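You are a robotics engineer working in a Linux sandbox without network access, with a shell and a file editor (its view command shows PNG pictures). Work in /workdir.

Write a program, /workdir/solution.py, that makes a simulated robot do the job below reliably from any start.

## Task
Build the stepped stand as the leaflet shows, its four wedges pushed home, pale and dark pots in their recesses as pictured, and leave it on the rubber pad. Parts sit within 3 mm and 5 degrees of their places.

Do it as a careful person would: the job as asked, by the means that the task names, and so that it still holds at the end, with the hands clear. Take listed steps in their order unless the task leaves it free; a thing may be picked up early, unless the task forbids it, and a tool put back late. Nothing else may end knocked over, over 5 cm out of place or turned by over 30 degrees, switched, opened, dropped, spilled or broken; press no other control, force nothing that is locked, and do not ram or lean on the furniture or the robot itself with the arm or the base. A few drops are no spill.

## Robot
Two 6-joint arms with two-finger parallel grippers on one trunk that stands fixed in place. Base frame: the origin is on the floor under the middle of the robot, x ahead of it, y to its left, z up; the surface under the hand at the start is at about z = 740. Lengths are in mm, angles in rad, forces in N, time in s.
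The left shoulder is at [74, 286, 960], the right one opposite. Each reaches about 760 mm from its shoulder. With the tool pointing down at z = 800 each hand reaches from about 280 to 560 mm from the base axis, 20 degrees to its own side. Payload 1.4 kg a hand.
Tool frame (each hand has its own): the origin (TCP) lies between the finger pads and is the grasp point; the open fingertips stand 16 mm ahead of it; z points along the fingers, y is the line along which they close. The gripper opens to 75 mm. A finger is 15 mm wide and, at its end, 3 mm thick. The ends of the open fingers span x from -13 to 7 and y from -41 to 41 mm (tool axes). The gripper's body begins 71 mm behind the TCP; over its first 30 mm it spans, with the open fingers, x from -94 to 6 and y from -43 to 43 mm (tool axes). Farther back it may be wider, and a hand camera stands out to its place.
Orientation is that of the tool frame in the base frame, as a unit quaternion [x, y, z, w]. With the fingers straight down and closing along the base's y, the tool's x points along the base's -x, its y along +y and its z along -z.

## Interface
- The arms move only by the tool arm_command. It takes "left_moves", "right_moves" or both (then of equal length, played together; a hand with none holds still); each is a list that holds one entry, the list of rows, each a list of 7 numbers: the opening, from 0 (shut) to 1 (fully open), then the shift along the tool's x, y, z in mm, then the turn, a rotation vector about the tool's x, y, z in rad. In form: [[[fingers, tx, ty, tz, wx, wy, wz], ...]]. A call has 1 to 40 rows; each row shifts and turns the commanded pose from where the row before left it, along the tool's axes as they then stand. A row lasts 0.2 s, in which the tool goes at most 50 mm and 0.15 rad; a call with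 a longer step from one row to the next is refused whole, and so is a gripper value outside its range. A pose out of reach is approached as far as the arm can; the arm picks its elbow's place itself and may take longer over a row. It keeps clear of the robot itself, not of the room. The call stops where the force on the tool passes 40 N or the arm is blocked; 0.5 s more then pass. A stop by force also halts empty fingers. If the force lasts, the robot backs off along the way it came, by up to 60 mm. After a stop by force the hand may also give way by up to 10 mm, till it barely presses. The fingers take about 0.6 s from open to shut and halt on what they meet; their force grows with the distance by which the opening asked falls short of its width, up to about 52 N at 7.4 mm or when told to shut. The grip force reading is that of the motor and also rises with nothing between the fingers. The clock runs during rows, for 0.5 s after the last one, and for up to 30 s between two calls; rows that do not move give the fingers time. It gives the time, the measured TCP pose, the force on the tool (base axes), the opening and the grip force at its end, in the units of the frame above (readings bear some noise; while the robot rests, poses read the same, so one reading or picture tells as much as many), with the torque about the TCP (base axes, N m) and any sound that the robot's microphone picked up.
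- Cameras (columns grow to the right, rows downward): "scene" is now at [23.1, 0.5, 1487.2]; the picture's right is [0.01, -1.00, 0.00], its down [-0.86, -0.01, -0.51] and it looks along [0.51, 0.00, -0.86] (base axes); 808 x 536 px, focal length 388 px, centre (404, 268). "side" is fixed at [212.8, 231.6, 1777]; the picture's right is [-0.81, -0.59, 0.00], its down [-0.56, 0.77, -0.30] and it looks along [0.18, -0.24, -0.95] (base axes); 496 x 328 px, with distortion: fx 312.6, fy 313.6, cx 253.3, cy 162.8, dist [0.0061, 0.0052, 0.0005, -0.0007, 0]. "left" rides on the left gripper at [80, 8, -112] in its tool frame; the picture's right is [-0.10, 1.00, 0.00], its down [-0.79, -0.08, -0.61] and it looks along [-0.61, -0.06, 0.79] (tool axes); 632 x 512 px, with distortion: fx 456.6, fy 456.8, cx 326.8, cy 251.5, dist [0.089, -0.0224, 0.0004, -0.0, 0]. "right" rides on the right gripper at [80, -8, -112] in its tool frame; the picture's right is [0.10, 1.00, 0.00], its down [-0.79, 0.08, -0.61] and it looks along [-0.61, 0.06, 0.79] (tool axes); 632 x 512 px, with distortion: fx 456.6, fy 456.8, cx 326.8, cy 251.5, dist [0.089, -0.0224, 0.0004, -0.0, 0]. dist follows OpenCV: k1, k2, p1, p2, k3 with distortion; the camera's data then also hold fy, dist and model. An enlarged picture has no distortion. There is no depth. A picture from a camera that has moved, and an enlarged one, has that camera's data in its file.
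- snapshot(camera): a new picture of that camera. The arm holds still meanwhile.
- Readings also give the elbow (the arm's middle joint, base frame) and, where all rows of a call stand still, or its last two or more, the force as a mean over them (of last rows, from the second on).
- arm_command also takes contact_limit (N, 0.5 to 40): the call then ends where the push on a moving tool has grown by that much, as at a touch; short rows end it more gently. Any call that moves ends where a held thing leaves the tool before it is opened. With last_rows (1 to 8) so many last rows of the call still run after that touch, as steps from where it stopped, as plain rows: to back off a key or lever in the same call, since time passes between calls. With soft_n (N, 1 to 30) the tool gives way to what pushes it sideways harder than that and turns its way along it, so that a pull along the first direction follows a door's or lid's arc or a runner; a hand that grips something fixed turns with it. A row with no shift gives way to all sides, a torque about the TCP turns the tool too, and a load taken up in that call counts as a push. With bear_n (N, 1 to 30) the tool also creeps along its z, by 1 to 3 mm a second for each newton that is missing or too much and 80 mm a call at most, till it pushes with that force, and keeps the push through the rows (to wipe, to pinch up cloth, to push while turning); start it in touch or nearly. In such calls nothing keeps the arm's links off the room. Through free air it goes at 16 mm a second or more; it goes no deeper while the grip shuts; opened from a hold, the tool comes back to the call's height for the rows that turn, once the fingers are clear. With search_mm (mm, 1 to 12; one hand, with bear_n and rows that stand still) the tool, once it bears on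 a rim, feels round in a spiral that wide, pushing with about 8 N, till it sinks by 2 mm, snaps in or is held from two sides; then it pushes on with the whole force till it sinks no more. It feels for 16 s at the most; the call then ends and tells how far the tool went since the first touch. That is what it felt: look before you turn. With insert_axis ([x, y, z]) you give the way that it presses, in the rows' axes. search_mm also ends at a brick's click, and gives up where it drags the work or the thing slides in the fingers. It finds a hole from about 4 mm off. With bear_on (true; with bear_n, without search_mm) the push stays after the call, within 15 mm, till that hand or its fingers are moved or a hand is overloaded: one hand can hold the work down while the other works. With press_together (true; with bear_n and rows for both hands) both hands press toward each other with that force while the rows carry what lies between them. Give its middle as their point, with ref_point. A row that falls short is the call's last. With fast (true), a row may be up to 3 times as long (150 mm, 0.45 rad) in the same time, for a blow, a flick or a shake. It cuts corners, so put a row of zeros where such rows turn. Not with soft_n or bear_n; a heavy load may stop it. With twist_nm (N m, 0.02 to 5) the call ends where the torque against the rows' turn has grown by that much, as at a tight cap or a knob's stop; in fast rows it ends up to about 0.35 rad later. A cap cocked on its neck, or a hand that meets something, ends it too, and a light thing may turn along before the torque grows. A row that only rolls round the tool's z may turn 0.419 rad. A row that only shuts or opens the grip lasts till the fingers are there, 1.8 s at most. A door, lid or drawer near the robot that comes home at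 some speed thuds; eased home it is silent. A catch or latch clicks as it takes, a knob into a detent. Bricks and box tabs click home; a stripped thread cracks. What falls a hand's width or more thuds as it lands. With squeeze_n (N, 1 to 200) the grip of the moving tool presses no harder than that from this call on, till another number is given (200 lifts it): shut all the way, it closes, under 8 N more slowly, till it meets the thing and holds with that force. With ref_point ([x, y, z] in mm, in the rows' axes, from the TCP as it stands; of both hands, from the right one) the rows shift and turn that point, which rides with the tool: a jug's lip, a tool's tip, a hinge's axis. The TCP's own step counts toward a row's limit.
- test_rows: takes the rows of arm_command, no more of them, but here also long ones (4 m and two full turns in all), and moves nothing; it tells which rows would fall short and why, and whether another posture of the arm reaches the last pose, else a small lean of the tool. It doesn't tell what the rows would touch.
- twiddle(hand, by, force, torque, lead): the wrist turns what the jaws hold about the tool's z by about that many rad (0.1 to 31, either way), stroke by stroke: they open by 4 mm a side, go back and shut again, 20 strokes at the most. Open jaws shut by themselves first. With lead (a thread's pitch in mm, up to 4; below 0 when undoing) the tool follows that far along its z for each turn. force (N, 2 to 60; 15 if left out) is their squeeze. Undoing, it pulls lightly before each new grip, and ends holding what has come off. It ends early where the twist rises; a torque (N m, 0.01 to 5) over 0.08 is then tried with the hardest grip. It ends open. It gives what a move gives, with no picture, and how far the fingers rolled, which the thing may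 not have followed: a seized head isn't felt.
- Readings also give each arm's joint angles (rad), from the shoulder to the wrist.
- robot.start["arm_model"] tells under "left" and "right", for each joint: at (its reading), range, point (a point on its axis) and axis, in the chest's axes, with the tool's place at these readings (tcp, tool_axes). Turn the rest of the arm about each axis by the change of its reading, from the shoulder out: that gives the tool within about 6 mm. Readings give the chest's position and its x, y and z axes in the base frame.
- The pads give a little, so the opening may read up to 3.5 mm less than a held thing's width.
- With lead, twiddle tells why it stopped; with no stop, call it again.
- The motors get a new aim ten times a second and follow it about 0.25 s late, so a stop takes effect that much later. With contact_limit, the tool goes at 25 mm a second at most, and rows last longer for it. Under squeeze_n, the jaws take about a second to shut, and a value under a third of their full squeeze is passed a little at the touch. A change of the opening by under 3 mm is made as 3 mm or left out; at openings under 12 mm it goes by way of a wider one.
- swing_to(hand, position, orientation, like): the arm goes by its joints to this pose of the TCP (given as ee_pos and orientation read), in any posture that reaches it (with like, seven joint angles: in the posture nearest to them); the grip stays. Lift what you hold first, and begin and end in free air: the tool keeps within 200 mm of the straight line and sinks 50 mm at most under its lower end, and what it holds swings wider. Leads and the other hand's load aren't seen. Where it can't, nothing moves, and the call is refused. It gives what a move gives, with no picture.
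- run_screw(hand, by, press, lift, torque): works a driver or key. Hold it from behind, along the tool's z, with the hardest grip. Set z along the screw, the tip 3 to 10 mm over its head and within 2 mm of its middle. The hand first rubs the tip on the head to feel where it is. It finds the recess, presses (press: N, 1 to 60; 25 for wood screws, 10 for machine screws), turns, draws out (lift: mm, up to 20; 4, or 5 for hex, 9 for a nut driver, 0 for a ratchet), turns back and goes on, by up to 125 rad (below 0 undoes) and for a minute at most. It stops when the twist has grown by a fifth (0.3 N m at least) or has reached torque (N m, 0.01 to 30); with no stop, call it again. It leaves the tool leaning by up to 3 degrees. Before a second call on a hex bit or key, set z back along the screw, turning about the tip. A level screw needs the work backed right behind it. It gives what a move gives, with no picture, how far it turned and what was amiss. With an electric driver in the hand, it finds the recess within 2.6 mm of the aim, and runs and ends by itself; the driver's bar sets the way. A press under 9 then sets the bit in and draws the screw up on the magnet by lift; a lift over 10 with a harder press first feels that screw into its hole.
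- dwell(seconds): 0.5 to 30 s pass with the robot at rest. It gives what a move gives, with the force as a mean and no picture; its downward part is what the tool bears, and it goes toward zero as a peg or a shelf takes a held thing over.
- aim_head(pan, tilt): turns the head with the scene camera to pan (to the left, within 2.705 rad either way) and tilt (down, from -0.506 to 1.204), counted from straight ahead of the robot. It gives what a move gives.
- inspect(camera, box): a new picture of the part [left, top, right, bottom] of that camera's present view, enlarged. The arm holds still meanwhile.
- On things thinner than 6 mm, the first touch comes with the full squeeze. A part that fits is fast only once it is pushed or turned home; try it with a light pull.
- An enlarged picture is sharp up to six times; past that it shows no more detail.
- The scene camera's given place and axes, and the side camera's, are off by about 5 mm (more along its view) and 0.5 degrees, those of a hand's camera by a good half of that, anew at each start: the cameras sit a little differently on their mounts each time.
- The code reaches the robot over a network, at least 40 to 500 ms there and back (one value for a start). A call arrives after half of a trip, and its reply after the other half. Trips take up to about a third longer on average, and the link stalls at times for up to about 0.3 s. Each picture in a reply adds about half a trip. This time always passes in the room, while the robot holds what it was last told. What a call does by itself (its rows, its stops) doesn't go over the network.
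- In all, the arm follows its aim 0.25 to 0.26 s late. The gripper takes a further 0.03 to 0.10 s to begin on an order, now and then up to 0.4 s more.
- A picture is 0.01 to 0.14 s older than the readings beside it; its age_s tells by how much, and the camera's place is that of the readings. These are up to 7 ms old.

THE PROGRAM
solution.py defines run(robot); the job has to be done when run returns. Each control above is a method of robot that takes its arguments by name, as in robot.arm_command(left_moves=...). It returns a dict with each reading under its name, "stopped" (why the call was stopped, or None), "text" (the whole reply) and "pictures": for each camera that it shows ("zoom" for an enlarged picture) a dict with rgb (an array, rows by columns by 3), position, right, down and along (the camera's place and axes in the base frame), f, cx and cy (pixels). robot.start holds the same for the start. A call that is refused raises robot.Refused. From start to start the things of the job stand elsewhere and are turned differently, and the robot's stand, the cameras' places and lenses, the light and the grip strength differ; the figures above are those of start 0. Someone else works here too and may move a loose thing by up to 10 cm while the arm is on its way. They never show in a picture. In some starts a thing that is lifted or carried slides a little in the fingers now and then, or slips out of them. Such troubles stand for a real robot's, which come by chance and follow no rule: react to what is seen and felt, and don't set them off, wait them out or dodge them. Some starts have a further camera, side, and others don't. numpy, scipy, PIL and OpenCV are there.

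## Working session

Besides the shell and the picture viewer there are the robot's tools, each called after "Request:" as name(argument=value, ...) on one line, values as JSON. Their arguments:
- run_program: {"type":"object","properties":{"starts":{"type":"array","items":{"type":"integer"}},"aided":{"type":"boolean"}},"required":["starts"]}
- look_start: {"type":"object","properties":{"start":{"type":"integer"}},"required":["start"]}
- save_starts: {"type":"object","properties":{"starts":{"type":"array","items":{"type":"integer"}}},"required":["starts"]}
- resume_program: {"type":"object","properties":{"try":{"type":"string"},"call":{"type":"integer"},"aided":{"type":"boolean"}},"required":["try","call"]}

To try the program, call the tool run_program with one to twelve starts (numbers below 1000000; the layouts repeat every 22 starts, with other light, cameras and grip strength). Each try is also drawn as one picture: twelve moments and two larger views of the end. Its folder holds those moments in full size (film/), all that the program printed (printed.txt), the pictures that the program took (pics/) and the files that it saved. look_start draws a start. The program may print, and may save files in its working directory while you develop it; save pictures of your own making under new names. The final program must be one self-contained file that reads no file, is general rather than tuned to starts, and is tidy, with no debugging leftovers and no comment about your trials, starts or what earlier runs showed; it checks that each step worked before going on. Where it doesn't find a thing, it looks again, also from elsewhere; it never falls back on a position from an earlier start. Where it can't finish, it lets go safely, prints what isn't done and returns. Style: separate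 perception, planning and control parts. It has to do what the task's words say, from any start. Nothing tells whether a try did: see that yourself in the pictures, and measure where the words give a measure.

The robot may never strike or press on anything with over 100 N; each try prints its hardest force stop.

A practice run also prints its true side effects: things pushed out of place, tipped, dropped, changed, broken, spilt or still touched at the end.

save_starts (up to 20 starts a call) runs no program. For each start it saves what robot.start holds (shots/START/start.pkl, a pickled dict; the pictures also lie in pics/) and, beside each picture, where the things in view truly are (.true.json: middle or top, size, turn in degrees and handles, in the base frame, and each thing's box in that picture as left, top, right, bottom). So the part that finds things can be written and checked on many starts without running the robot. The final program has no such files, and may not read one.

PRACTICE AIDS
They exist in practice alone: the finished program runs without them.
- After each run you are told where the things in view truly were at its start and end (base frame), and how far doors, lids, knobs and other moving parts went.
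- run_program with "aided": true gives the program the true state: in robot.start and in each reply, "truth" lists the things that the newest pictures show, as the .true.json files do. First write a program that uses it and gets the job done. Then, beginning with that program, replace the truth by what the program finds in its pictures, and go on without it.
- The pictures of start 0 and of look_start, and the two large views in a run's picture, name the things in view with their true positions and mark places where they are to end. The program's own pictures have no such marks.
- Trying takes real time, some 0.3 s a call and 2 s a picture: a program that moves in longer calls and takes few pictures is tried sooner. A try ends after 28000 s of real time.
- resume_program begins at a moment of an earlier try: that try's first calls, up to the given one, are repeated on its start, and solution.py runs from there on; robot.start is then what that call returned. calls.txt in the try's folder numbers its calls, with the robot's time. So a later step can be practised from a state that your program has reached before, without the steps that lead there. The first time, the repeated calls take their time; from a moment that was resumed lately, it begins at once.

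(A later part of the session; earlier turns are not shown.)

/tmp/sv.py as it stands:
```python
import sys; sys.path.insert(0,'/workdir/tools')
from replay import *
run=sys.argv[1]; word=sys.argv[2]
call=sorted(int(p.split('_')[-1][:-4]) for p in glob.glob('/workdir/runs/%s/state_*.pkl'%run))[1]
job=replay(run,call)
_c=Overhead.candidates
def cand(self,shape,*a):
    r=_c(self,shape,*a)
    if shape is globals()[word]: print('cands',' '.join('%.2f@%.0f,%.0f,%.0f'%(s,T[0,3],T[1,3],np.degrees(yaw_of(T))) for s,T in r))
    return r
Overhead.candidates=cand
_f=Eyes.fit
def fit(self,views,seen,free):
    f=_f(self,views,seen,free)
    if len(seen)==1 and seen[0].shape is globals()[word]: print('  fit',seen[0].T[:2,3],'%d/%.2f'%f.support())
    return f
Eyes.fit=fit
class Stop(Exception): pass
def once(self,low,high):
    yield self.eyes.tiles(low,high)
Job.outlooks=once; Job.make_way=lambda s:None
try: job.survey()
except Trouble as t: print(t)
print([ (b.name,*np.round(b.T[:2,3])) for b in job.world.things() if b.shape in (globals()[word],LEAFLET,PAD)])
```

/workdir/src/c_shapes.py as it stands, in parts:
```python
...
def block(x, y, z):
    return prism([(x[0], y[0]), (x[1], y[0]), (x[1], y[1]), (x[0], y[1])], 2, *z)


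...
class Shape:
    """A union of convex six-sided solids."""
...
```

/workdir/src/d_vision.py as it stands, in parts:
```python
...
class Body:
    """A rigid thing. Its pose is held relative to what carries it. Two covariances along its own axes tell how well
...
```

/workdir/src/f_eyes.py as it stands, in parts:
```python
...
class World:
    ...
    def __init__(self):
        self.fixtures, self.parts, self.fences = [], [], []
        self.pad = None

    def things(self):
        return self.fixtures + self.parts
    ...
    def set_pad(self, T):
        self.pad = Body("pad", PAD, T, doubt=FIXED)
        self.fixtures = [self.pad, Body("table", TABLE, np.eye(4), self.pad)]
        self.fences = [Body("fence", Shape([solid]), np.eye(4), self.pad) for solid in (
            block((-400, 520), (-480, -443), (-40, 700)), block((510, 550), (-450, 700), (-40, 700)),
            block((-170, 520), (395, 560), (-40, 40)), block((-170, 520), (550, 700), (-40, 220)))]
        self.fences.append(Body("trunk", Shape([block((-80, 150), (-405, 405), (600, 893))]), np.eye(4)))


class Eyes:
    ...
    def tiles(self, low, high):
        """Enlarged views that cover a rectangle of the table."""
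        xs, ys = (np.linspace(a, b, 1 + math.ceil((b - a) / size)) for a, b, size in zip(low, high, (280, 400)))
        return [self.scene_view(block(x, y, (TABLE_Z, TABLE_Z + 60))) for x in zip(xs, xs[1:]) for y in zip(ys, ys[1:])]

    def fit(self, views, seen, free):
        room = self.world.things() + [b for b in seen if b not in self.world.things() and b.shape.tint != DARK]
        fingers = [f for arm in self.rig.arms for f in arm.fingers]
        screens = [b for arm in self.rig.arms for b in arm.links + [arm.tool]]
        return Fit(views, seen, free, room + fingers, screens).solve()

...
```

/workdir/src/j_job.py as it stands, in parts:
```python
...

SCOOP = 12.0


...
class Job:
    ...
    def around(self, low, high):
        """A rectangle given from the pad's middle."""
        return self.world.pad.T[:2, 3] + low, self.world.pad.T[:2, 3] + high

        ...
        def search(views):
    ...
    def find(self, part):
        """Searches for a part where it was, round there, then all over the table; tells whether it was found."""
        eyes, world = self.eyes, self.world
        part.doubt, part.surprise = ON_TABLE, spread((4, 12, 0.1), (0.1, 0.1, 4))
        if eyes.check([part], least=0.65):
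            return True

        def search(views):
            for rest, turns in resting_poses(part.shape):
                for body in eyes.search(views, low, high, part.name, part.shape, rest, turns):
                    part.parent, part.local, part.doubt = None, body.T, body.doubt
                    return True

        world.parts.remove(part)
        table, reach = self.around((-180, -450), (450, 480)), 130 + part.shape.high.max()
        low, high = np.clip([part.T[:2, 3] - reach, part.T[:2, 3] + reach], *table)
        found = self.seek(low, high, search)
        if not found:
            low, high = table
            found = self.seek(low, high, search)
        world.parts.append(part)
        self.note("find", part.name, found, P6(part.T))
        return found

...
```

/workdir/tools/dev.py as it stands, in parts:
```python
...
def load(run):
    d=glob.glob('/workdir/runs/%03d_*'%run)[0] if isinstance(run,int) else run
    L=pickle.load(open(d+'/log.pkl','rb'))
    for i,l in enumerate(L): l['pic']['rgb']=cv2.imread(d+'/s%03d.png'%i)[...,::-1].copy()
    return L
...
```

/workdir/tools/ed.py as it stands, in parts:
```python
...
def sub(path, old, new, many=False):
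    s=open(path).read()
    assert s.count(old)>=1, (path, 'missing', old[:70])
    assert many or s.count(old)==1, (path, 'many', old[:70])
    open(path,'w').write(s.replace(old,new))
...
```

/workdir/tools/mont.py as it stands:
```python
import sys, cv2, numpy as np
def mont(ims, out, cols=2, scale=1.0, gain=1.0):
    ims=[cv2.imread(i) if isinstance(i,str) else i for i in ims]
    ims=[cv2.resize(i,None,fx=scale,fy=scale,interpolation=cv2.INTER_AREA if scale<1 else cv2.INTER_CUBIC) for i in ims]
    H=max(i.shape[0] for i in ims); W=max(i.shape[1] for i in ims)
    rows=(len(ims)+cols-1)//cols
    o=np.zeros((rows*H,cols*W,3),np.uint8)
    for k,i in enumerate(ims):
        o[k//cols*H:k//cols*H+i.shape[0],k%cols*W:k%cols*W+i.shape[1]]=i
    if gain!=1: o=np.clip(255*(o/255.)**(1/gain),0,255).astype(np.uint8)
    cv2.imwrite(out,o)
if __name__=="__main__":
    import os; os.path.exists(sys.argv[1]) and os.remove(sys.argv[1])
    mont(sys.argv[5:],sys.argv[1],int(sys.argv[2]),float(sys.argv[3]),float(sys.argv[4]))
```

View /tmp/m.png

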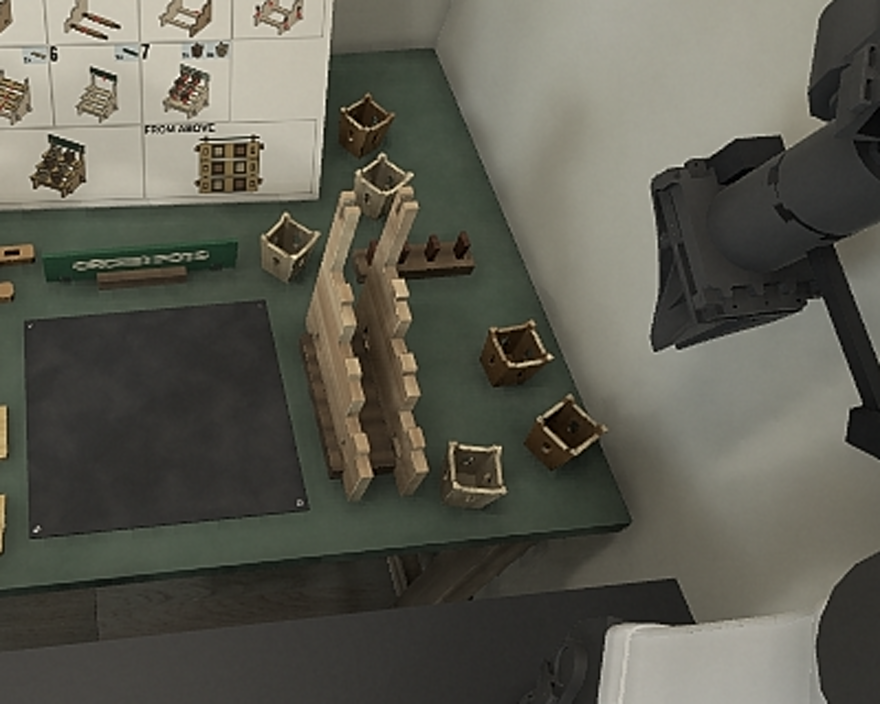

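```bash
cd /workdir && python3 - <<'E'
import pickle, numpy as np, json, glob
t=pickle.load(open('/workdir/runs/044_start23/truths.pkl','rb'))
seen={}
for c,_,cam,tr,_ in t:
    if tr:
        for x in (tr if isinstance(tr,list) else tr['things']):
            if any(w in x['name'] for w in ('pot','pad','leaf')) and 'centre' in x: seen[(x['name'],tuple(np.round(x['centre'],-1)))]=(x['centre'],x.get('yaw'))
for k,v in seen.items(): print(k[0],v)
for s in range(20):
    P=set();pad=None
    for f in glob.glob('shots/%d/pics/*.true.json'%s):
        tr=json.load(open(f)); tr=tr if isinstance(tr,list) else tr['things']
        for x in tr:
            if 'pot' in x['name'] and 'centre' in x: P.add(tuple(np.round(x['centre'][:2]).astype(int).tolist()))
            if 'pad' in x['name']: pad=x.get('centre') or x.get('top')
    print(s,pad and np.round(pad[:2]),sorted(P)[-2:],len(P))
E
```

```text
pale little pot ([297.0, -336.0, 768.0], -102.0)
dark little pot ([330.0, -440.0, 768.0], -151.0)
dark little pot ([424.0, -422.0, 768.0], 95.0)
pale little pot ([587.0, -215.0, 768.0], -46.0)
0 [415.   0.] [(483, -289), (572, -185)] 5
1 [415. -50.] [(424, -422), (587, -215)] 4
2 [415. -50.] [(472, -375), (590, -215)] 5
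3 [ 315. -100.] [(380, -508), (383, -411)] 4
4 [415.   0.] [(582, -157), (710, -237)] 4
5 [365. -50.] [(517, -240), (639, -312)] 4
6 [365.   0.] [(549, -188), (613, -289)] 4
7 [415.   0.] [(389, -309), (571, -187)] 4
8 [415.   0.] [(394, -383), (429, -301)] 4
9 [365. -50.] [(408, -434), (587, -359)] 4
10 [415. -50.] [(485, -377), (702, -420)] 5
11 [415.   0.] [(401, -377), (721, -379)] 4
12 [415. -50.] [(475, -443), (567, -462)] 4
13 [ 365. -100.] [(363, -394), (387, -472)] 4
14 [ 415. -100.] [(399, -393), (636, -288)] 4
15 [315.   0.] [(556, -284), (563, -379)] 4
16 [415.   0.] [(490, -344), (688, -295)] 4
17 [365. -50.] [(339, -452), (420, -411)] 4
18 [415.   0.] [(667, -399), (675, -273)] 5
19 [365. -50.] [(540, -233), (655, -386)] 5
```

```bash
cd /workdir && python3 - <<'E'
exec(open('/workdir/tools/ed.py').read())
sub(F,"        screens = [b for arm in self.rig.arms for b in arm.links + [arm.tool]]\n","        screens = [b for arm in self.rig.arms for b in arm.links + [arm.tool]] + [self.world.trunk]\n")
sub(F,"""        self.pad = None
""","""        self.pad = None
        self.trunk = Body("trunk", Shape([block((-80, 150), (-405, 405), (600, 893))]), np.eye(4))
""")
sub(F,"""        self.fences.append(Body("trunk", Shape([block((-80, 150), (-405, 405), (600, 893))]), np.eye(4)))
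""","""        self.fences.append(self.trunk)
""")
E
grep -h "END pot" runs/*_start1/log.txt | sort -k5 -n | tail -3; cat tools/ed.py; cd tools; sed -i 's/^job=replay(run,call)/job=replay(run,call); job.world.trunk=job.world.fences[-1]/' /tmp/sv.py; python3 /tmp/sv.py 044_start37 SHELF | tail -4; python3 /tmp/sv.py 044_start47 SHELF | tail -3; python3 - <<'E'
import pickle,numpy as np
L=pickle.load(open('/workdir/tools/layouts.pkl','rb'))
print(type(L), (list(L.items())[1] if isinstance(L,dict) else L[1]).__repr__()[:600])
E
```

```text
[323 540s] END pot [ 424.4 -422.7  740. ] [ 0.  -0.   5.7]
[323 540s] END pot [ 587.8 -216.9  740. ] [ -0.    0.  -46.5]
[323 540s] END pot [ 666.7 -342.7  740. ] [-0.  -0.  35.3]
K,C,V,E_,F,G,H,I,J=['/workdir/src/'+n+'.py' for n in 'b_kin c_shapes d_vision e_find f_eyes g_plan h_arm i_hands j_job'.split()]
def sub(path, old, new, many=False):
    s=open(path).read()
    assert s.count(old)>=1, (path, 'missing', old[:70])
    assert many or s.count(old)==1, (path, 'many', old[:70])
    open(path,'w').write(s.replace(old,new))
def cut(path, first, last, new):
    """replaces from the start of first up to the start of last (None: the end)"""
    s=open(path).read(); a=s.index(first); b=len(s) if last is None else s.index(last,a+1)
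    open(path,'w').write(s[:a]+new+s[b:])
  fit [312.2 265.3] 360/0.87
  fit [403.8 289.4] 624/0.90
  fit [202.8 264.7] 215/0.87
[('pad', np.float64(314.0), np.float64(1.0)), ('leaflet', np.float64(602.0), np.float64(47.0)), ('shelf', np.float64(312.0), np.float64(265.0)), ('shelf', np.float64(404.0), np.float64(289.0)), ('shelf', np.float64(203.0), np.float64(265.0))]
  fit [391.4 167.1] 582/0.92
  fit [210.7 173.1] 148/0.96
[('pad', np.float64(315.0), np.float64(-95.0)), ('leaflet', np.float64(618.0), np.float64(-82.0)), ('shelf', np.float64(303.0), np.float64(168.0)), ('shelf', np.float64(391.0), np.float64(167.0)), ('shelf', np.float64(211.0), np.float64(173.0))]
<class 'dict'> (1, {'p': array([415., -50.]), 'cam': array([[-1.13982262e-01, -8.56935127e-01,  5.02663140e-01,
         2.13749660e+01],
       [-9.93480464e-01,  9.72222861e-02, -5.95348184e-02,
        -7.36941959e+00],
       [ 2.14741745e-03, -5.06171923e-01, -8.62429923e-01,
         1.48447716e+03],
       [ 0.00000000e+00,  0.00000000e+00,  0.00000000e+00,
         1.00000000e+00]]), 'sh': [(0.794050645828247, array([[-9.97564050e-01, -6.97564737e-02,  0.00000000e+00,
         3.14000000e+02],
       [ 6.97564737e-02, -9.97564050e-01,  0.00000000e+00,
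         2.16500000e+02],
       [ 0.00000000e+00
```

```bash
cd /workdir && for d in runs/*_start1; do echo $d; grep -h "END pot" $d/log.txt | cut -c1-70; done | tail -8; grep -n "def survey" -A4 old/src_040/j_job.py; cd tools; sed -i 's/^class Stop(Exception): pass/import os\nif os.environ.get("WIDE"):\n    _ar=Job.around; Job.around=lambda s,l,h:_ar(s,l,(h[0]+60,h[1]) if h==(340,450) else h)/' /tmp/sv.py; WIDE=1 python3 /tmp/sv.py 044_start23 POT | tail -2 | cut -c1-600
```

```text
[297 509s] END pot [ 330.5 -440.8  740. ] [-0.  0. 29.]
runs/038_start1
[323 540s] END pot [ 297.4 -336.7  740. ] [  0.    0.  -12.8]
[323 540s] END pot [ 424.4 -422.7  740. ] [ 0.  -0.   5.7]
[323 540s] END pot [ 330.3 -440.7  740. ] [-0. -0. 29.]
[323 540s] END pot [ 666.7 -342.7  740. ] [-0.  -0.  35.3]
[323 540s] END pot [ 587.8 -216.9  740. ] [ -0.    0.  -46.5]
[323 540s] END pot [ 297.3 -336.7  740. ] [  0.    0.  -12.9]
145:    def survey(self):
146-        """Finds the kit on the table."""
147-        eyes, world = self.eyes, self.world
148-        low, high = self.around((-170, -450), (340, 450))
149-        near = range(-12, 13, 2)
  fit [ 760.2 -347.1] 182/0.90
[('pad', np.float64(409.0), np.float64(-48.0)), ('leaflet', np.float64(691.0), np.float64(-67.0)), ('pot', np.float64(320.0), np.float64(-437.0)), ('pot', np.float64(288.0), np.float64(-333.0)), ('pot', np.float64(657.0), np.float64(-341.0)), ('pot', np.float64(415.0), np.float64(-419.0)), ('pot', np.float64(579.0), np.float64(-215.0)), ('pot', np.float64(759.0), np.float64(-347.0))]grep: runs/006_start1/log.txt: No such file or directory
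```

```bash
cd /workdir && cat tools/dry.py | head -70; python3 - <<'E'
import glob,re,numpy as np
best={}
for d in sorted(glob.glob('/workdir/runs/0[34]*_start*')):
    s=int(d.split('start')[1])%22
    try: L=[l for l in open(d+'/log.txt') if 'END pot' in l]
    except: continue
    P=np.array([[float(v) for v in re.search(r'pot \[([^\]]*)\]',l).group(1).split()] for l in L]).reshape(-1,3)
    if len(P)==6 and (P[:,2]<745).all():
        D=np.linalg.norm(P[:,None]-P[None],axis=-1)+np.eye(6)*999
        best[s]=(d[-14:],round(D.min()),round(P[:,0].max()))
for s in sorted(best): print(s,best[s])
E
```

```text
"""Plans the whole job on a layout without physics or pictures."""
from fake import *
import traceback
import builtins; builtins.TRUE=lambda w:""
LOGS=[]
def play(self,poses,*a):
    if any(self.posture(T) is None for T in poses): raise Trouble('a place is out of reach')
    sl=min(self.slack(T) for T in poses)
    if sl<0.02: LOGS.append('slack %.2f %s'%(sl,self.side))
    put(self,poses[-1]); self.opening=self.opening if self.held else self.order; self.refresh()
Arm.play=play
def set_fingers(self,w):
    self.order=w; self.opening=w if w else self._w; self.refresh()
Arm.set_fingers=set_fingers
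_take=Hands.take
def take(self,arm,part,g,*a): arm._w=g.width; LOGS.append('%s%s%.0f/%.0f'%(arm.side[0],part.name[:2],np.degrees(np.arccos(-g.T[2,2])),g.merit)); _take(self,arm,part,g,*a)
Hands.take=take
_rake=Hands.slide
def rake(self,arm,part,g,T,pinch): LOGS.append('R%s%.0f/%.0f'%('IM' if pinch else 'AKE',np.linalg.norm(T[:3,3]-part.T[:3,3]),np.degrees(np.arccos(-g.T[2,2])))); _rake(self,arm,part,g,T,pinch)
Hands.slide=rake
Hands.insert=lambda self,arm,j,m:(self.bring(arm,j.path(-5)),self.bring(arm,j.path(j.home)))
Hands.seat=lambda self,arm,j,m:self.bring(arm,j.path(j.home))
Eyes.look=Eyes.check=lambda *a,**k:True
Job.inspect=Job.review=Job.find_wedges=Job.survey=Job.start_up=Job.measure_tenons=lambda *a:None
def _watch(self):
    for part,place in zip(self.frame,[-Y*BOARD_Y,Y*BOARD_Y]+[(x,0,MORTISE_Z-1) for x in MORTISE_X]): part.parent,part.local=self.stand,pose(place)
Job.watch=_watch
Job.note=lambda self,*a:a[0]=='TROUBLE' and LOGS.append('TROUBLE %s'%a[1])
def thread_on(self):
    self.hold(self.right,self.boards[0]); self.hold(self.left,self.boards[1],[self.stand.T@pose(Y*BOARD_Y)])
    self.hands.bring(self.left,self.stand.T@pose(Y*BOARD_Y))
Job.thread_on=thread_on
def _gu(self,r,u): raise r
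Job.give_up=_gu
def dry(st,seed=None):
    job=fake(st); w=job.world; rng=np.random.default_rng(seed or 0); LOGS.clear()
    for a in job.rig.arms: a.order=a.opening
    job.boards=sorted(w.of(BOARD),key=lambda b:-b.T[1,3]); job.stand=Body('stand',None,w.pad.T@pose((-10,-14,0)))
    pots=[]
    for b in w.of(LEAFLET): b.T=pose((max(b.T[0,3],max(s.T[0,3] for s in w.of(STRETCHER) )+45),*b.T[1:3,3]))
    for b in w.of(POT):
        w.parts.remove(b)
        if seed is None and all(np.linalg.norm(b.T[:3,3]-o.T[:3,3])>65 for o in pots): pots.append(b)
    while len(pots)<6:
        T=w.pad.T@pose((rng.uniform(-134,325),rng.uniform(-414,-156),-4),rot(Z*rng.uniform(-.8,.8)))
        if np.linalg.norm(T[:2,3]-(74,-286))<655 and all(np.linalg.norm(T[:3,3]-o.T[:3,3])>75 for o in pots) and Obstacles([b for b in w.things()+w.fences if b.shape is not TABLE]).clearance([(POT,T,0)],9)>(3 if T[1,3]-w.pad.T[1,3]<-390 else 8): pots.append(Body('pot',POT,T))
    w.parts+=pots; job.pale=[pots[i] for i in rng.permutation(6)[:3]]; job.sort_pots=lambda:None
    t=time.time()
    try:
        with contextlib.redirect_stdout(None): job.run()
        res='ok'
    except Exception as e: res='FAIL step %d %s %r'%(job.done,traceback.extract_tb(e.__traceback__)[-1].name,e)
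    print(st,seed,np.round(w.pad.T[:2,3]),'%.0fs'%(time.time()-t),res,' '.join(LOGS) if '-v' in sys.argv or res!='ok' else ' '.join(l for l in LOGS if l[0] in 'RsT' or l[1:3] in ('po','sh','si')),flush=True)
    return job
if __name__=='__main__':
    for a in sys.argv[1:]:
        if a!='-v': dry(*map(int,a.split(':')))
0 ('uns/037_start0', 76, 637)
1 ('uns/038_start1', 0, 667)
2 ('uns/037_start2', 78, 667)
3 ('ns/044_start47', 97, 532)
4 ('uns/038_start4', 89, 707)
5 ('uns/036_start5', 96, 639)
6 ('uns/033_start6', 89, 616)
8 ('uns/037_start8', 78, 625)
9 ('uns/038_start9', 93, 682)
10 ('ns/044_start32', 88, 717)
11 ('ns/044_start33', 83, 724)
12 ('ns/038_start12', 91, 710)
13 ('ns/040_start13', 81, 633)
14 ('ns/044_start58', 90, 643)
15 ('ns/044_start37', 81, 560)
19 ('ns/042_start19', 89, 650)
```

```bash
cd /workdir && python3 - <<'E'
exec(open('/workdir/tools/ed.py').read())
sub(J,"        low, high = self.around((-170, -450), (340, 450))\n        near","        low, high = self.around(*WORK_AREA)\n        near")
sub(J,"self.around((-180, -450), (450, 480)), 130","self.around(*WORK_AREA), 130")
sub(J,"SCOOP = 12.0\n","WORK_AREA = (-175, -450), (420, 460)\nSCOOP = 12.0\n")
sub(F,"zip(low, high, (280, 400))","zip(low, high, (300, 400))")
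E
cat tools/span.sh; N=60 tools/span.sh 044_start26 1004 1030 190 'fit|took'
```

```text
#!/bin/bash
# span.sh RUN_startN FROM TO [width] [exclude]: the log between two calls (only the fits that were taken)
awk -v a=$2 -v b=$3 '{split(substr($1,2),n," "); c=n[1]+0} c>=a && c<=b { if ($3=="fit") {f[$4]=$0; if ($0 !~ /\| hand/) print} else if ($3=="took") {if (f[$5] ~ /\| hand/) print f[$5], $4} else print }' /workdir/runs/$1/log.txt | grep -vE "${5:-> (route|choose)}" | sed 's/  */ /g; s/\[ /[/g; s/\[[0-9.]*, -\?[0-9.]*, [0-9.]*\] yaw.*//; s/ [0-9]*s\]/]/; s/ [0-9.]*s / /; s/NOTE //; s/\([0-9]\)\. /\1 /g; s/\([0-9]\)\.\]/\1]/g' | cut -c1-${4:-140} | head -${N:-60}
[1004] r 1 at [396 -60.8 885.6] miss [-0.5 -0.6 -0.1] F [0.1 -0.1 0 ] o 63.60
[1005] r 7 at [396.2 -61.8 928.1] miss [-0.2 1.1 2.4] F [0.1 0.7 0.1] o 63.60
[1007] left pot True 4.97 [0.7 0.7 -0.5] [-0.1 0.8 0.4] 
[1007] > attempt 
[1007] STATE pot 2 1 step 23
[1007] > pot 
[1007] > route 
[1007] route [[290.0, -357.0, 1015.0]] 0.0s
[1008] r 16 at [291.1 -358 1014 ] miss [-1.1 1.1 1 ] F [-0.5 0.2 -1.1] o 63.60
[1008] > review 
[1009] > fetch right 
[1009] > easiest right 
[1009] > choose right pot 
[1009] chose (array([0., 0., 34]), 'lean 60', 'merit -16.5') 0.1s
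[1009] > take right pot 
[1009] > route 
[1009] route [[710.0, -244.0, 831.0]] 1.9s
[1010] r 21 at [711.7 -247.1 830.8] miss [-1.4 3.2 0.5] F [-1.3 -0.3 0.2] o 69.60
[1012] r 5 at [713.9 -243.5 802.4] miss [-1.5 -0.1 -0 ] F [-0.5 0.6 0.2] o 69.60
[1014] r 4 at [714.9 -243.3 788.6] miss [-2 -0.2 0.2] F [-1.3 0.3 1.4] o 69.60
[1015] r 3 at [714.3 -243.3 788.3] miss [-1.4 -0.2 0.6] F [0.7 0.5 0.7] o 69.60
[1016] r 3 at [714.9 -243.3 788.6] miss [-1.9 -0.2 -2.3] F [0.2 0.4 0.6] o 69.60
[1017] r 3 at [713.7 -243.5 786.8] miss [-0.7 -0.1 -0.4] F [0.6 0.5 1.2] o 69.60
[1018] r 1 at [713.5 -243.4 786.8] miss [-0.6 -0.2 -0.5] F [-0.6 0.4 0.1] o 45.80
[1019] r 6 at [712 -243.8 804.1] miss [1.5 0.4 7.8] F [0.8 -0.4 -0.3] o 45.80
[1020] > route 
[1020] route [[712.0, -244.0, 854.0], [536.0, -114.0, 1042.0], [458.0, 18.0, 1022.0], [458.0, 18.0, 932.0]] 2.2s
[1021] r 35 at [708.9 -242.5 854.6] miss [-250.7 260.4 77 ] F [1.6 0.7 -0.2] o 0.00 stopped in row 6 (right hand): the held thing left the tool; the commanded pose is now the measured one
[1021] TROUBLE the pot went astray [712.5 -240.2 810.6] [4.2 -1.1 -14.9] 
[1021] > recover 
[1022] l 2 at [298.6 402 1001.8] miss [1 -0.3 -0.8] F [-1.4 0.3 -0.1] o 22.10
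[1022] TROUBLE the pot went astray [712.5 -240.2 810.7] [4.2 -1.1 -14.9] 
[1022] > recover 
[1023] l 2 at [297.5 402.7 1002.5] miss [1.1 -0.7 -0.7] F [-0.1 -0.7 0.1] o 22.10
[1023] TROUBLE the pot went astray [712.5 -240.2 810.7] [4.2 -1.1 -14.9] 
[1023] > recover 
[1024] l 2 at [296.6 403.2 1002.4] miss [0.9 -0.5 0 ] F [0.1 -0.7 -0.5] o 22.10
[1024] TROUBLE the pot went astray [712.5 -240.2 810.7] [4.2 -1.1 -14.9] 
[1024] > recover 
[1025] l 2 at [295.9 404.1 1002.5] miss [0.7 -0.9 -0.1] F [-0.3 -0.5 -0.1] o 22.10
[1025] TROUBLE the pot went astray [712.5 -240.1 810.7] [4.2 -1.1 -14.9] 
[1025] > give_up 
[1026] r 2 at [708.9 -242.5 854.7] miss [0 0 0] F [1 0.1 -0.2] o 0.00
[1027] r 2 at [709.2 -241.8 794.4] miss [-0.3 -0.7 60.4] F [-2.4 -0.7 0.9] o 0.00
[1028] END pad [426.7 -6.9 744 ] [-0 -0 -0.5]
[1028] END table [426.7 -6.9 744 ] [-0 -0 -0.5]
[1028] END rack [410.4 -211.6 740 ] [-0 0 -0.5]
[1028] END sign holder [602.2 -8.2 740 ] [-0 -0 -0.5]
[1028] END leaflet [702.7 73.1 740 ] [-0 0 0.6]
[1028] END wedge holder [579.8 -318.3 740 ] [-0 -0 -0.5]
[1028] END board [415.7 63.7 744.2] [-0.1 -0 -0.8]
[1028] END board [415.5 -109.5 744.1] [-0.8 -0 -0.4]
[1028] END shelf [340.6 -22.4 801.7] [-0.1 -0 -0.1]
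[1028] END shelf [402.1 -22.8 833.7] [-0.2 -0.1 -0 ]
[1028] END shelf [464.6 -22.6 865.7] [-0.3 -0.1 -0.2]
[1028] END stretcher [474.9 -23.1 771.2] [0 1 -0.2]
[1028] END stretcher [351.2 -23 771.1] [0 0.4 -0.1]
[1028] END pot [402.8 -62.1 838.9] [-0.3 0.7 0.4]
[1028] END pot [401.7 16.2 838.7] [-1 0.3 0.1]
[1028] END pot [592.1 -164.8 740 ] [-0 0 62.6]
```

```bash
cd /workdir && for f in runs/0[2-4]*/log.txt; do awk -v f=${f:5:12} '/STATE/{st=$4" "$5" "$6} /left the tool|TROUBLE/{print f, st, $0}' $f; done | grep -E "left the tool" | sed 's/  */ /g; s/miss.* o / o /; s/: the held.*//' | cut -c1-150; echo; for f in runs/04[0-4]*/log.txt; do awk -v f=${f:5:12} '/STATE/{st=$4" "$5" "$6} /TROUBLE/{if(!s[st]++)print f, st, $0}' $f; done | sed 's/  */ /g; s/NOTE TROUBLE//' | cut -c1-140
```

```text
035_start0/l g -64.50 step [118 201s] l 21 at [446.3 155. 852.3]  o 0.00 stopped in row 9 (left hand)
040_start34/ shelf 0 step [664 1077s] l 6 at [289.4 233.5 783.9]  o 0.00 stopped in row 6 (left hand)
044_start26/ pot 2 1 [1021 1705s] r 35 at [ 708.9 -242.5 854.6]  o 0.00 stopped in row 6 (right hand)
044_start32/ wedge -1 0 [517 690s] r 30 at [ 466.9 -242.5 859.8]  o 0.00 stopped in row 13 (right hand)

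040_start13/ sign step 17 [761 1546s]  the sign does not go into its place
040_start14/ wedge -1 1 [588 931s]  the wedge does not sit in its place
040_start15/ stretcher -64.50 step [113 170s]  the left arm was stopped: out of reach
040_start15/ wedge 1 0 [366 552s]  the wedge does not sit in its place
040_start16/ pot 2 -1 [1131 1881s]  the pot does not go into its place
040_start19/ sign step 17 [779 1173s]  the sign does not go into its place
040_start25/ stretcher -64.50 step [127 185s]  a place is out of reach
040_start25/ shelf 1 step [587 874s]  the shelf went astray [304.8 167.7 740. ] [ 0. -0. -4.1] [210.0, 168.0, 745.0] yaw -89.0 tilt 0 z [740
040_start25/ shelf 2 step [639 951s]  the shelf went astray [392.8 165.9 740. ] [ 0. -0. -0.4] [210.0, 168.0, 745.0] yaw -89.0 tilt 0 z [740
040_start34/ shelf 0 step [664 1077s]  the shelf went astray [290.6 216.8 766.3] [ 0. -0.3 3.6] [311.0, 222.0, 745.0] yaw -87.0 tilt 0 z [74
044_start23/ survey step 1 [78 89s]  not all of the kit is to be seen
044_start24/ pot 0 1 [841 1477s]  the pot went astray [ 479.5 -382.4 740. ] [0. 0. 3.8] [590.0, -215.0, 768.0] yaw -18.0 tilt 0 z [740.0, 79
044_start26/ wedge -1 0 [276 447s]  the wedge went astray [ 580.8 -267.3 745. ] [ 0.7 -0.5 -1.4] [570.0, -259.0, 765.0] yaw 0.0 tilt 0 z [74
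044_start26/ pot 2 1 [1021 1705s]  the pot went astray [ 712.5 -240.2 810.6] [ 4.2 -1.1 -14.9] [330.0, 23.0, 835.0] yaw 91.0 tilt 0 z [807.0
044_start29/ shelf 2 step [669 1180s]  the shelf went astray [491.4 270.1 740. ] [ 0. -0. -3.1] [331.0, -18.0, 807.0] yaw -89.0 tilt 0 z [80
044_start31/ pot 0 1 [734 1294s]  the pot went astray [ 328.6 -327.1 740. ] [ 0. 0. -8.3] [314.0, -407.0, 768.0] yaw -14.0 tilt 0 z [740.0, 
044_start32/ wedge -1 0 [457 634s]  the wedge does not go into its place
044_start33/ wedge -1 1 [440 774s]  the wedge went astray [342.7 -17.2 777.1] [ 0. 0. 90.7] [339.0, -118.0, 779.0] yaw 89.0 tilt 4 z [759.0,
044_start37/ survey step 1 [87 121s]  not all of the kit is to be seen
044_start47/ survey step 1 [87 105s]  not all of the kit is to be seen
044_start58/ wedge 1 1 [773 1154s]  the wedge does not sit in its place
```

```bash
cd /workdir && cat tools/notes.sh; awk '{split(substr($1,2),n," "); c=n[1]+0} c>=240 && c<=520' runs/044_start32/log.txt | grep -E "NOTE|STATE" | grep -v "NOTE drive " | sed 's/  */ /g; s/\[ /[/g; s/ [0-9]*s\]/]/; s/NOTE //; s/\[[0-9.]*, -\?[0-9.]*, [0-9.]*\] yaw.*//' | cut -c1-150 | head -70
```

```text
#!/bin/bash
# notes.sh RUN [pattern] [width] [from step pattern]: the notes of a run's log (RUN = 037 or 037_start3)
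case $1 in *start*) D=/workdir/runs/$1;; *) D=$(ls -d /workdir/runs/$1_start*);; esac
for d in $D; do echo "== $(basename $d)"; sed -n "/${4:-.}/,\$p" $d/log.txt | grep -E "${2:-NOTE|STATE|chose|Error|Trouble|File}" | sed 's/\[[0-9.]*, -[234][0-9.]*, 765.0\] yaw [^;]*;//g; s/NOTE //; s/  */ /g; s/\[ /[/g; s/np.int64//g; s/\.0,/,/g; s/\.0\]/]/g' | cut -c1-${3:-150}; done 2>&1 | head -${N:-70}
[242] STATE wedge -1 0 step 10
[244] watch [418.1 -68. 744. ] [-0. -0. -0.4] [-0.1 -86.1 0. ] [-0. -0. -0.3] 0.82 [-0.3 86.7 0. ] [-0.1 -0. -0.3] 0.83
[269] line [1. 0.4 0. ] -1.66
[272] line [0.4 0.5 0. ] -1.22
[279] driven -0.26 -0.30 
[284] line [0.3 -0.4 0. ] -0.48
[292] driven 0.62 0.65 
[296] line [-0.7 -1. -0. ] 0.40
[299] line [-0.8 -0.3 -0. ] -0.72
[302] line [-0.8 -0.6 -0. ] -0.12
[305] line [-0.8 -0.7 -0. ] -0.28
[308] line [-0.9 -0.9 -0. ] -0.25
[311] line [-0.8 -0.4 -0. ] -0.56
[320] driven 0.92 2.43 
[324] line [0.4 -0.3 0. ] -0.91
[333] driven 0.28 2.39 
[337] line [-2.3 -0.6 -0. ] -0.86
[340] line [-2.3 -0.7 -0. ] -0.78
[343] line [-2.2 -0.7 -0. ] -0.72
[346] line [-2.2 -0.6 -0. ] -0.52
[349] line [-2.1 -0.2 -0. ] -0.79
[352] line [-2.1 0.1 -0. ] -0.92
[361] driven 0.71 2.62 
[365] line [1.3 0.7 0. ] -0.78
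[368] line [1.2 -0. 0. ] -0.97
[371] line [1.2 -0.3 0. ] -0.91
[374] line [1.3 -0.2 0. ] -1.20
[377] line [1.3 -0.2 0. ] -1.18
[380] line [1.2 -0.5 0. ] -0.86
[389] driven 0.48 2.82 
[393] line [-0.5 -0.7 0. ] -0.47
[396] line [-0.5 -0.5 0. ] -0.50
[399] line [-0.5 -0.6 0. ] -0.81
[408] driven 1.42 2.50 
[413] line [-1.3 -0.6 -0. ] 0.03
[416] line [-1.2 0.1 -0. ] -0.93
[419] line [-1.2 -0.5 -0. ] -0.22
[422] line [-1.2 -0.2 -0. ] -0.60
[425] line [-1.2 -0.1 -0. ] -1.06
[428] line [-1.2 -0.6 -0. ] -0.59
[437] driven 1.43 3.74 
[441] line [0.5 -0.6 0. ] 0.29
[444] line [0.5 -0.1 0. ] -0.06
[447] line [0.5 0.2 0. ] -0.99
[456] driven 1.26 3.85 
[457] TROUBLE the wedge does not go into its place
[462] watch [423.4 -56.7 744. ] [-0. 0. -1.8] [-0.2 -85.1 -0. ] [-2.3 -0. 1. ] 0.23 [0.5 85.8 0. ] [0.2 0. 0.9] 0.23
[464] watch [424.3 -56.4 744. ] [-0. 0. -1.9] [-0.6 -86.4 -0. ] [-2.8 -0. 0.9] 0.23 [-0.2 86.5 0. ] [0.4 -0. -0. ] 0.21
[472] TROUBLE the wedge can't be made out in the hand
[477] watch [426. -54.1 744. ] [-0. 0. -0.4] [0.3 -85.9 0. ] [-0.4 0. -0.2] 0.14 [-0.5 88. -0. ] [0.1 -0. 0. ] 0.26
[479] watch [427.6 -53.8 744. ] [-0. 0. 0.6] [0.3 -87.1 0. ] [-0.8 0. -1.5] 0.16 [-0.8 86. -0. ] [0.3 -0. -0. ] 0.26
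[486] TROUBLE the wedge can't be made out in the hand
[491] watch [427.7 -54.5 744. ] [-0. 0. 1.1] [0.1 -87.7 0. ] [-0.8 0. -0. ] 0.14 [0.6 85. 0.1] [-0.6 0. -0.5] 0.27
[493] watch [427.8 -55.4 744. ] [-0. 0. 1.2] [0. -87.1 -0. ] [-0.9 -0. -0. ] 0.15 [0.4 86. 0. ] [-0.6 0. -0.5] 0.28
[500] TROUBLE the wedge can't be made out in the hand
[505] watch [427.7 -56.5 744. ] [-0. 0. 1.5] [-0.2 -85.8 -0. ] [-0.4 -0. 0.4] 0.14 [0.5 86.2 0. ] [-0.8 0. -0.5] 0.27
[507] watch [427.6 -56.8 744. ] [-0. 0. 1.8] [-0.3 -85.9 -0. ] [-0.3 -0. 0.7] 0.14 [0.3 86.3 0. ] [-0.9 0. -0.7] 0.28
[514] TROUBLE the wedge can't be made out in the hand
```

```bash
cd /workdir && cat > /tmp/tt.py <<'E'
import pickle,sys,numpy as np
run,word=sys.argv[1:3]; a,b=map(int,sys.argv[3:5])
last=None
for c,t,cam,tr,arms in pickle.load(open('/workdir/runs/%s/truths.pkl'%run,'rb')):
    if a<=c<=b and tr:
        tr=tr if isinstance(tr,list) else tr['things']
        s=' '.join('%s y%.0f t%.0f;'%(','.join('%.0f'%v for v in x['centre']),x.get('yaw') or 0,x.get('tilt') or 0) for x in tr if word in x['name'] and 'centre' in x and (word!='wedge' or x['centre'][2]!=765 or len(sys.argv)>5))
        if s and s!=last: print(c,cam[0],s)
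        last=s or last
E
python3 /tmp/tt.py 044_start32 board 240 470 | head -30; python3 /tmp/tt.py 044_start32 wedge 240 470 | head -40
```

```text
240 s 405,-156,846 y0 t90; 405,17,846 y0 t90;
278 r 405,-156,847 y0 t90; 405,17,846 y0 t90;
291 r 405,-155,847 y0 t90; 405,18,847 y-1 t90;
295 r 405,-155,847 y-1 t90; 405,18,847 y-1 t90;
301 r 405,-155,847 y-1 t90; 405,18,846 y-1 t90;
304 r 405,-156,847 y0 t90; 405,18,846 y-1 t90;
310 r 406,-155,847 y-1 t90; 405,18,847 y-1 t90;
319 r 405,-154,847 y-1 t90; 405,26,847 y-1 t85;
323 r 406,-153,848 y-1 t89; 405,28,847 y-1 t85;
332 r 405,-152,847 y-2 t90; 405,29,847 y-2 t85;
336 r 405,-151,847 y-3 t90; 406,30,847 y-2 t85;
339 r 405,-151,847 y-3 t90; 406,30,847 y-3 t85;
342 r 406,-151,847 y-3 t90; 406,30,847 y-3 t85;
345 r 407,-151,847 y-3 t90; 406,30,847 y-3 t85;
348 r 409,-151,847 y-3 t90; 406,30,847 y-3 t85;
351 r 411,-151,848 y-3 t90; 406,30,847 y-3 t85;
360 r 411,-149,847 y-3 t89; 406,31,847 y-4 t85;
364 r 411,-149,847 y-3 t89; 406,32,847 y-3 t85;
367 r 411,-149,848 y-3 t89; 406,31,847 y-3 t85;
370 r 411,-150,848 y-3 t89; 406,30,847 y-3 t86;
373 r 412,-150,848 y-3 t89; 406,30,847 y-3 t86;
379 r 411,-150,848 y-3 t89; 406,31,847 y-3 t85;
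388 r 410,-148,847 y-4 t89; 406,32,847 y-4 t85;
392 r 409,-148,847 y-4 t89; 406,33,847 y-4 t85;
398 r 408,-148,847 y-4 t89; 406,33,847 y-4 t85;
407 r 408,-146,847 y-5 t89; 407,34,847 y-5 t85;
412 r 407,-145,848 y-5 t88; 407,35,847 y-5 t85;
415 r 408,-145,849 y-5 t88; 407,35,847 y-5 t85;
418 r 408,-145,848 y-5 t89; 407,35,847 y-5 t85;
421 r 409,-145,849 y-5 t88; 407,35,847 y-5 t85;
259 r 570,-309,789 y0 t1;
261 r 340,-175,851 y90 t4;
264 r 341,-175,810 y89 t4;
268 r 341,-170,799 y89 t4;
271 r 340,-170,798 y89 t4;
278 r 341,-170,797 y89 t4;
283 r 340,-170,798 y89 t4;
291 r 341,-170,797 y88 t4;
295 r 340,-169,798 y88 t3;
298 r 340,-169,799 y89 t3;
301 r 340,-170,798 y89 t3;
304 r 340,-170,798 y88 t3;
307 r 340,-171,798 y88 t4;
310 r 341,-170,799 y88 t3;
319 r 341,-168,797 y89 t4;
323 r 341,-166,800 y88 t3;
332 r 341,-165,797 y88 t4;
336 r 341,-163,798 y87 t3;
345 r 342,-163,799 y87 t3;
348 r 344,-162,799 y88 t4;
351 r 346,-162,800 y88 t3;
360 r 347,-161,797 y89 t4;
364 r 346,-161,799 y89 t3;
367 r 346,-161,800 y89 t3;
370 r 347,-161,800 y89 t3;
373 r 347,-161,801 y88 t3;
376 r 347,-161,801 y89 t3;
379 r 346,-161,800 y89 t4;
388 r 346,-159,797 y89 t4;
392 r 345,-159,798 y89 t3;
395 r 344,-158,799 y88 t3;
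407 r 343,-156,796 y88 t3;
412 r 342,-155,799 y87 t3;
415 r 343,-155,800 y87 t3;
418 r 343,-155,800 y88 t3;
421 r 343,-155,801 y87 t3;
424 r 343,-155,801 y88 t3;
427 r 344,-155,801 y88 t3;
436 r 344,-154,796 y87 t4;
440 r 343,-152,798 y87 t3;
```

```bash
cd /workdir && N=50 tools/span.sh 044_start32 269 333 150 '> |^\[[0-9 s]*\]  *r ' | grep -v "^\[[0-9]*\] r "; cat tools/crop.py | head -20
```

```text
[269] fit 153 226/0.77 819/0.85 | hand 77/0.82 d[-0 -0.3 -0.2] [0.1 0 -0.1]; wedge 77/0.82 d[0.4 -0 -0.1] [-0.1 0.1 -0 ]; stand 702/0.89 d[-0 -0 -0] [
[269] line [1 0.4 0 ] -1.66
[272] fit 155 226/0.77 816/0.85 | hand 73/0.81 d[0 0.1 0.1] [0 0 0]; wedge 73/0.81 d[0.5 0.1 0 ] [0.1 -0.1 0.1]; stand 704/0.88 d[-0 0 -0] [0 -0 -0]; 
[272] line [0.4 0.5 0 ] -1.22
[273] drive 0.00 -0.30 [0.2 2.1 0 ] [-0.6 -0.4 0.3] [-0.2 -0.3 4.2]
[274] drive 3.00 0.20 [0.5 1.1 -0 ] [-0.6 -0.3 0.3] [0.4 -0.4 5.5]
[275] drive 6.00 1.76 [0.4 -0.5 -0 ] [0 -0.3 0.2] [-0.8 -0.6 8.6]
[276] drive 9 3.44 [-0.1 -1.7 -0 ] [0.3 -0.1 -0.2] [-0.8 -0.4 11 ]
[279] fit 157 231/0.79 816/0.85 | hand 59/0.80 d[-0.1 0.1 -0.1] [0.1 0.1 -0.1]; wedge 59/0.80 d[0.7 0 -0.1] [0 -0.3 0 ]; stand 719/0.88 d[0.1 0.3 -0 ]
[279] driven -0.26 -0.30 
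[284] fit 159 214/0.73 819/0.84 | hand 60/0.85 d[0.7 -0.3 0 ] [0.1 -0 -0.3]; wedge 60/0.85 d[0.8 0.1 -0.1] [0.1 -0.5 0 ]; stand 708/0.87 d[-0.1 -0.3 0
[284] line [0.3 -0.4 0 ] -0.48
[285] drive 0.00 0.65 [0.7 0.6 -0 ] [-0.3 -0.7 0.6] [-0.1 -1.8 3.9]
[286] drive 3.00 1.39 [0.4 0.2 -0 ] [-0.2 -0.3 0.3] [0.1 -2 5.8]
[287] drive 6.00 2.51 [0.6 -1 -0 ] [0.1 -0 0.3] [0 -3.2 8.9]
[288] drive 9.00 3.71 [0 -1.3 -0 ] [0.2 -0.1 -0.1] [-0.6 -2 11.2]
[289] drive 10.80 4.75 [-0.2 -1.3 -0 ] [0.2 -0 0 ] [-0.1 -2.4 13.4]
[292] fit 161 228/0.75 803/0.85 | hand 61/0.79 d[-0.1 -0.5 -0.8] [0.3 0.1 0.1]; wedge 61/0.79 d[0.5 0.1 -0.3] [0.1 -0.1 0.1]; stand 708/0.89 d[0.2 0.5
[292] driven 0.62 0.65 
[296] fit 163 223/0.66 806/0.85 | hand 59/0.84 d[0.5 0.4 1 ] [0.1 -0.1 -0.2]; wedge 59/0.84 d[0.4 0.1 0.2] [0 0.1 -0 ]; stand 706/0.86 d[-0.1 0.3 0 ] 
[296] line [-0.7 -1 -0 ] 0.40
[299] fit 165 216/0.70 808/0.84 | hand 63/0.81 d[-0.3 -0.5 -0.1] [-0.1 0 -0.1]; wedge 63/0.81 d[0.1 -0 -0.4] [-0 0.1 0 ]; stand 702/0.86 d[0.3 -0.1 -0
[299] line [-0.8 -0.3 -0 ] -0.72
[302] fit 167 224/0.70 817/0.84 | hand 68/0.80 d[-0 0.1 -0.4] [-0.1 0.1 0.1]; wedge 68/0.80 d[0.2 0 -0.4] [0 0 0]; stand 712/0.86 d[-0.3 -0.1 -0 ] [0 
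[302] line [-0.8 -0.6 -0 ] -0.12
[305] fit 169 215/0.73 817/0.84 | hand 64/0.78 d[-0.4 0 0.5] [-0.1 0 -0 ]; wedge 64/0.78 d[0.3 0.1 -0.2] [0.1 0.1 0.1]; stand 705/0.87 d[0 -0.1 -0 ] [
[305] line [-0.8 -0.7 -0 ] -0.28
[308] fit 171 225/0.74 822/0.85 | hand 75/0.77 d[-0.2 0 -0.4] [-0.1 0.1 0 ]; wedge 75/0.77 d[0.9 -0 -0.2] [-0 -0.4 -0 ]; stand 707/0.89 d[-0.2 -0.2 -0
[308] line [-0.9 -0.9 -0 ] -0.25
[311] fit 173 227/0.74 821/0.84 | hand 75/0.78 d[0.7 -0.4 0.6] [-0.1 -0.1 -0.2]; wedge 75/0.78 d[0.2 -0 -0.1] [-0 0.2 -0 ]; stand 707/0.87 d[0.5 0.3 0
[311] line [-0.8 -0.4 -0 ] -0.56
[312] drive 0.00 2.42 [-0.2 0.8 -0 ] [-0.1 -0.5 0.3] [0.3 -1.4 1.9]
[313] drive 0.00 2.43 [0.2 1.2 -0 ] [-0.3 -0.7 0.2] [-1.3 -0.6 2.9]
[314] drive 3.00 3.16 [-0.1 0.7 -0 ] [-0.2 -0.7 0.1] [-0.6 -0.9 4.7]
[315] drive 6.00 4.27 [-0.5 0.3 -0 ] [-0.1 -0.4 0.2] [-0.8 -1.9 7.5]
[316] drive 9.00 4.75 [-0.2 0 -0 ] [0.2 -0.2 0.2] [-0.9 -1.5 9.8]
[317] drive 10.80 5.63 [-0.9 0.3 -0 ] [0 -0.3 -0.2] [-0.5 -1.9 12.2]
[320] fit 175 212/0.65 818/0.84 | hand 57/0.86 d[0.6 0.2 -0.7] [0.2 0.2 0.1]; wedge 57/0.86 d[0.9 -0 0.2] [0 -0.2 -0.1]; stand 709/0.84 d[-0.1 1.3 -0 
[320] driven 0.92 2.43 
[324] fit 179 247/0.74 818/0.83 | hand 76/0.78 d[0.7 -0.9 0.5] [-0.1 -0.2 -0.5]; wedge 76/0.78 d[0.5 0.5 0.1] [0.7 0.3 1 ]; stand 728/0.86 d[0.7 0.4 -
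[324] line [0.4 -0.3 0 ] -0.91
[325] drive 0.00 2.36 [-0.9 -0.1 -0 ] [0 -0.3 -0 ] [-0.9 -0.9 2.6]
[326] drive 0.00 2.39 [-0.6 0.4 -0 ] [-0.1 -0.3 0.1] [-1 -1.7 4.2]
[327] drive 3.00 2.98 [-1.1 0.1 -0 ] [-0.1 -0.5 0.2] [-0.8 -1.6 4.6]
[328] drive 6.00 4.04 [-1.3 -0.2 -0 ] [0 -0 -0] [0.1 -1.7 7.2]
[329] drive 9.00 5.06 [-1.8 -0.2 -0 ] [0.1 -0.1 -0.1] [-0.8 -2.4 9.3]
[330] drive 10.80 5.52 [-1.8 -0.6 -0 ] [0 -0.3 0.2] [0.3 -1.6 12.1]
[333] fit 180 288/0.80 821/0.84 | hand 107/0.86 d[-0.1 0.1 -0.9] [-0 0.1 0.1]; wedge 107/0.86 d[1.7 0.1 0.2] [-0 -0.9 0.3]; stand 734/0.86 d[-0.7 0.7 
[333] driven 0.28 2.39 
import sys,cv2,numpy as np
from mont import mont
# crop.py out cols x0 y0 x1 y1 scale gain files
o,c=sys.argv[1],int(sys.argv[2]); x0,y0,x1,y1=map(int,sys.argv[3:7])
mont([cv2.imread(f)[y0:y1,x0:x1] for f in sys.argv[9:]],o,c,float(sys.argv[7]),float(sys.argv[8]))
```

```bash
cd /workdir/tools && R=../runs/044_start32; python3 - <<'E'
import cv2,numpy as np,glob
R='/workdir/runs/044_start32/'
from mont import mont
ims=[cv2.imread(R+'f%03d_0.jpg'%n) for n in (155,157,175)]
ims=[i[170:430,170:470] for i in ims]
mont(ims,'/tmp/m.png',3,1.6,1.0)
E
N=3 ./span.sh 044_start32 272 272 400
```

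```text
[272] fit 155 226/0.77 816/0.85 | hand 73/0.81 d[0 0.1 0.1] [0 0 0]; wedge 73/0.81 d[0.5 0.1 0 ] [0.1 -0.1 0.1]; stand 704/0.88 d[-0 0 -0] [0 -0 -0]; board 293/0.78 d[0 -0 -0] [-0 -0 0] calm
[272] line [0.4 0.5 0 ] -1.22
```

View /tmp/m.png

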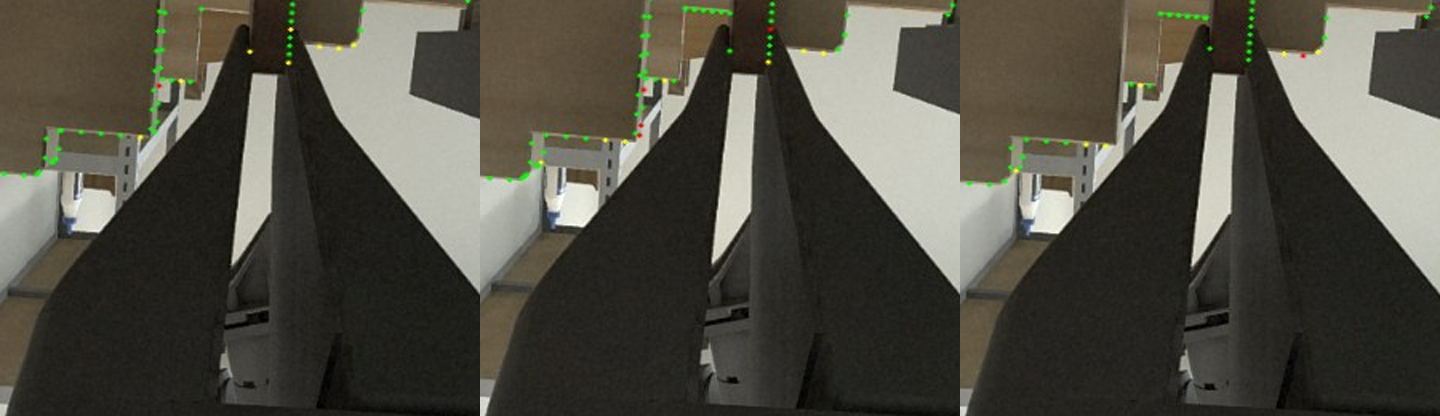

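```bash
cd /workdir/tools && python3 - <<'E'
import cv2,numpy as np,glob
R='/workdir/runs/044_start32/'
from mont import mont
ims=[cv2.imread(R+'f%03d_0.jpg'%n) for n in (155,157,175)]
ims=[i[40:240,220:440] for i in ims]
mont(ims,'/tmp/m.png',3,2.2,1.3)
E
```

```text
(no output)
```

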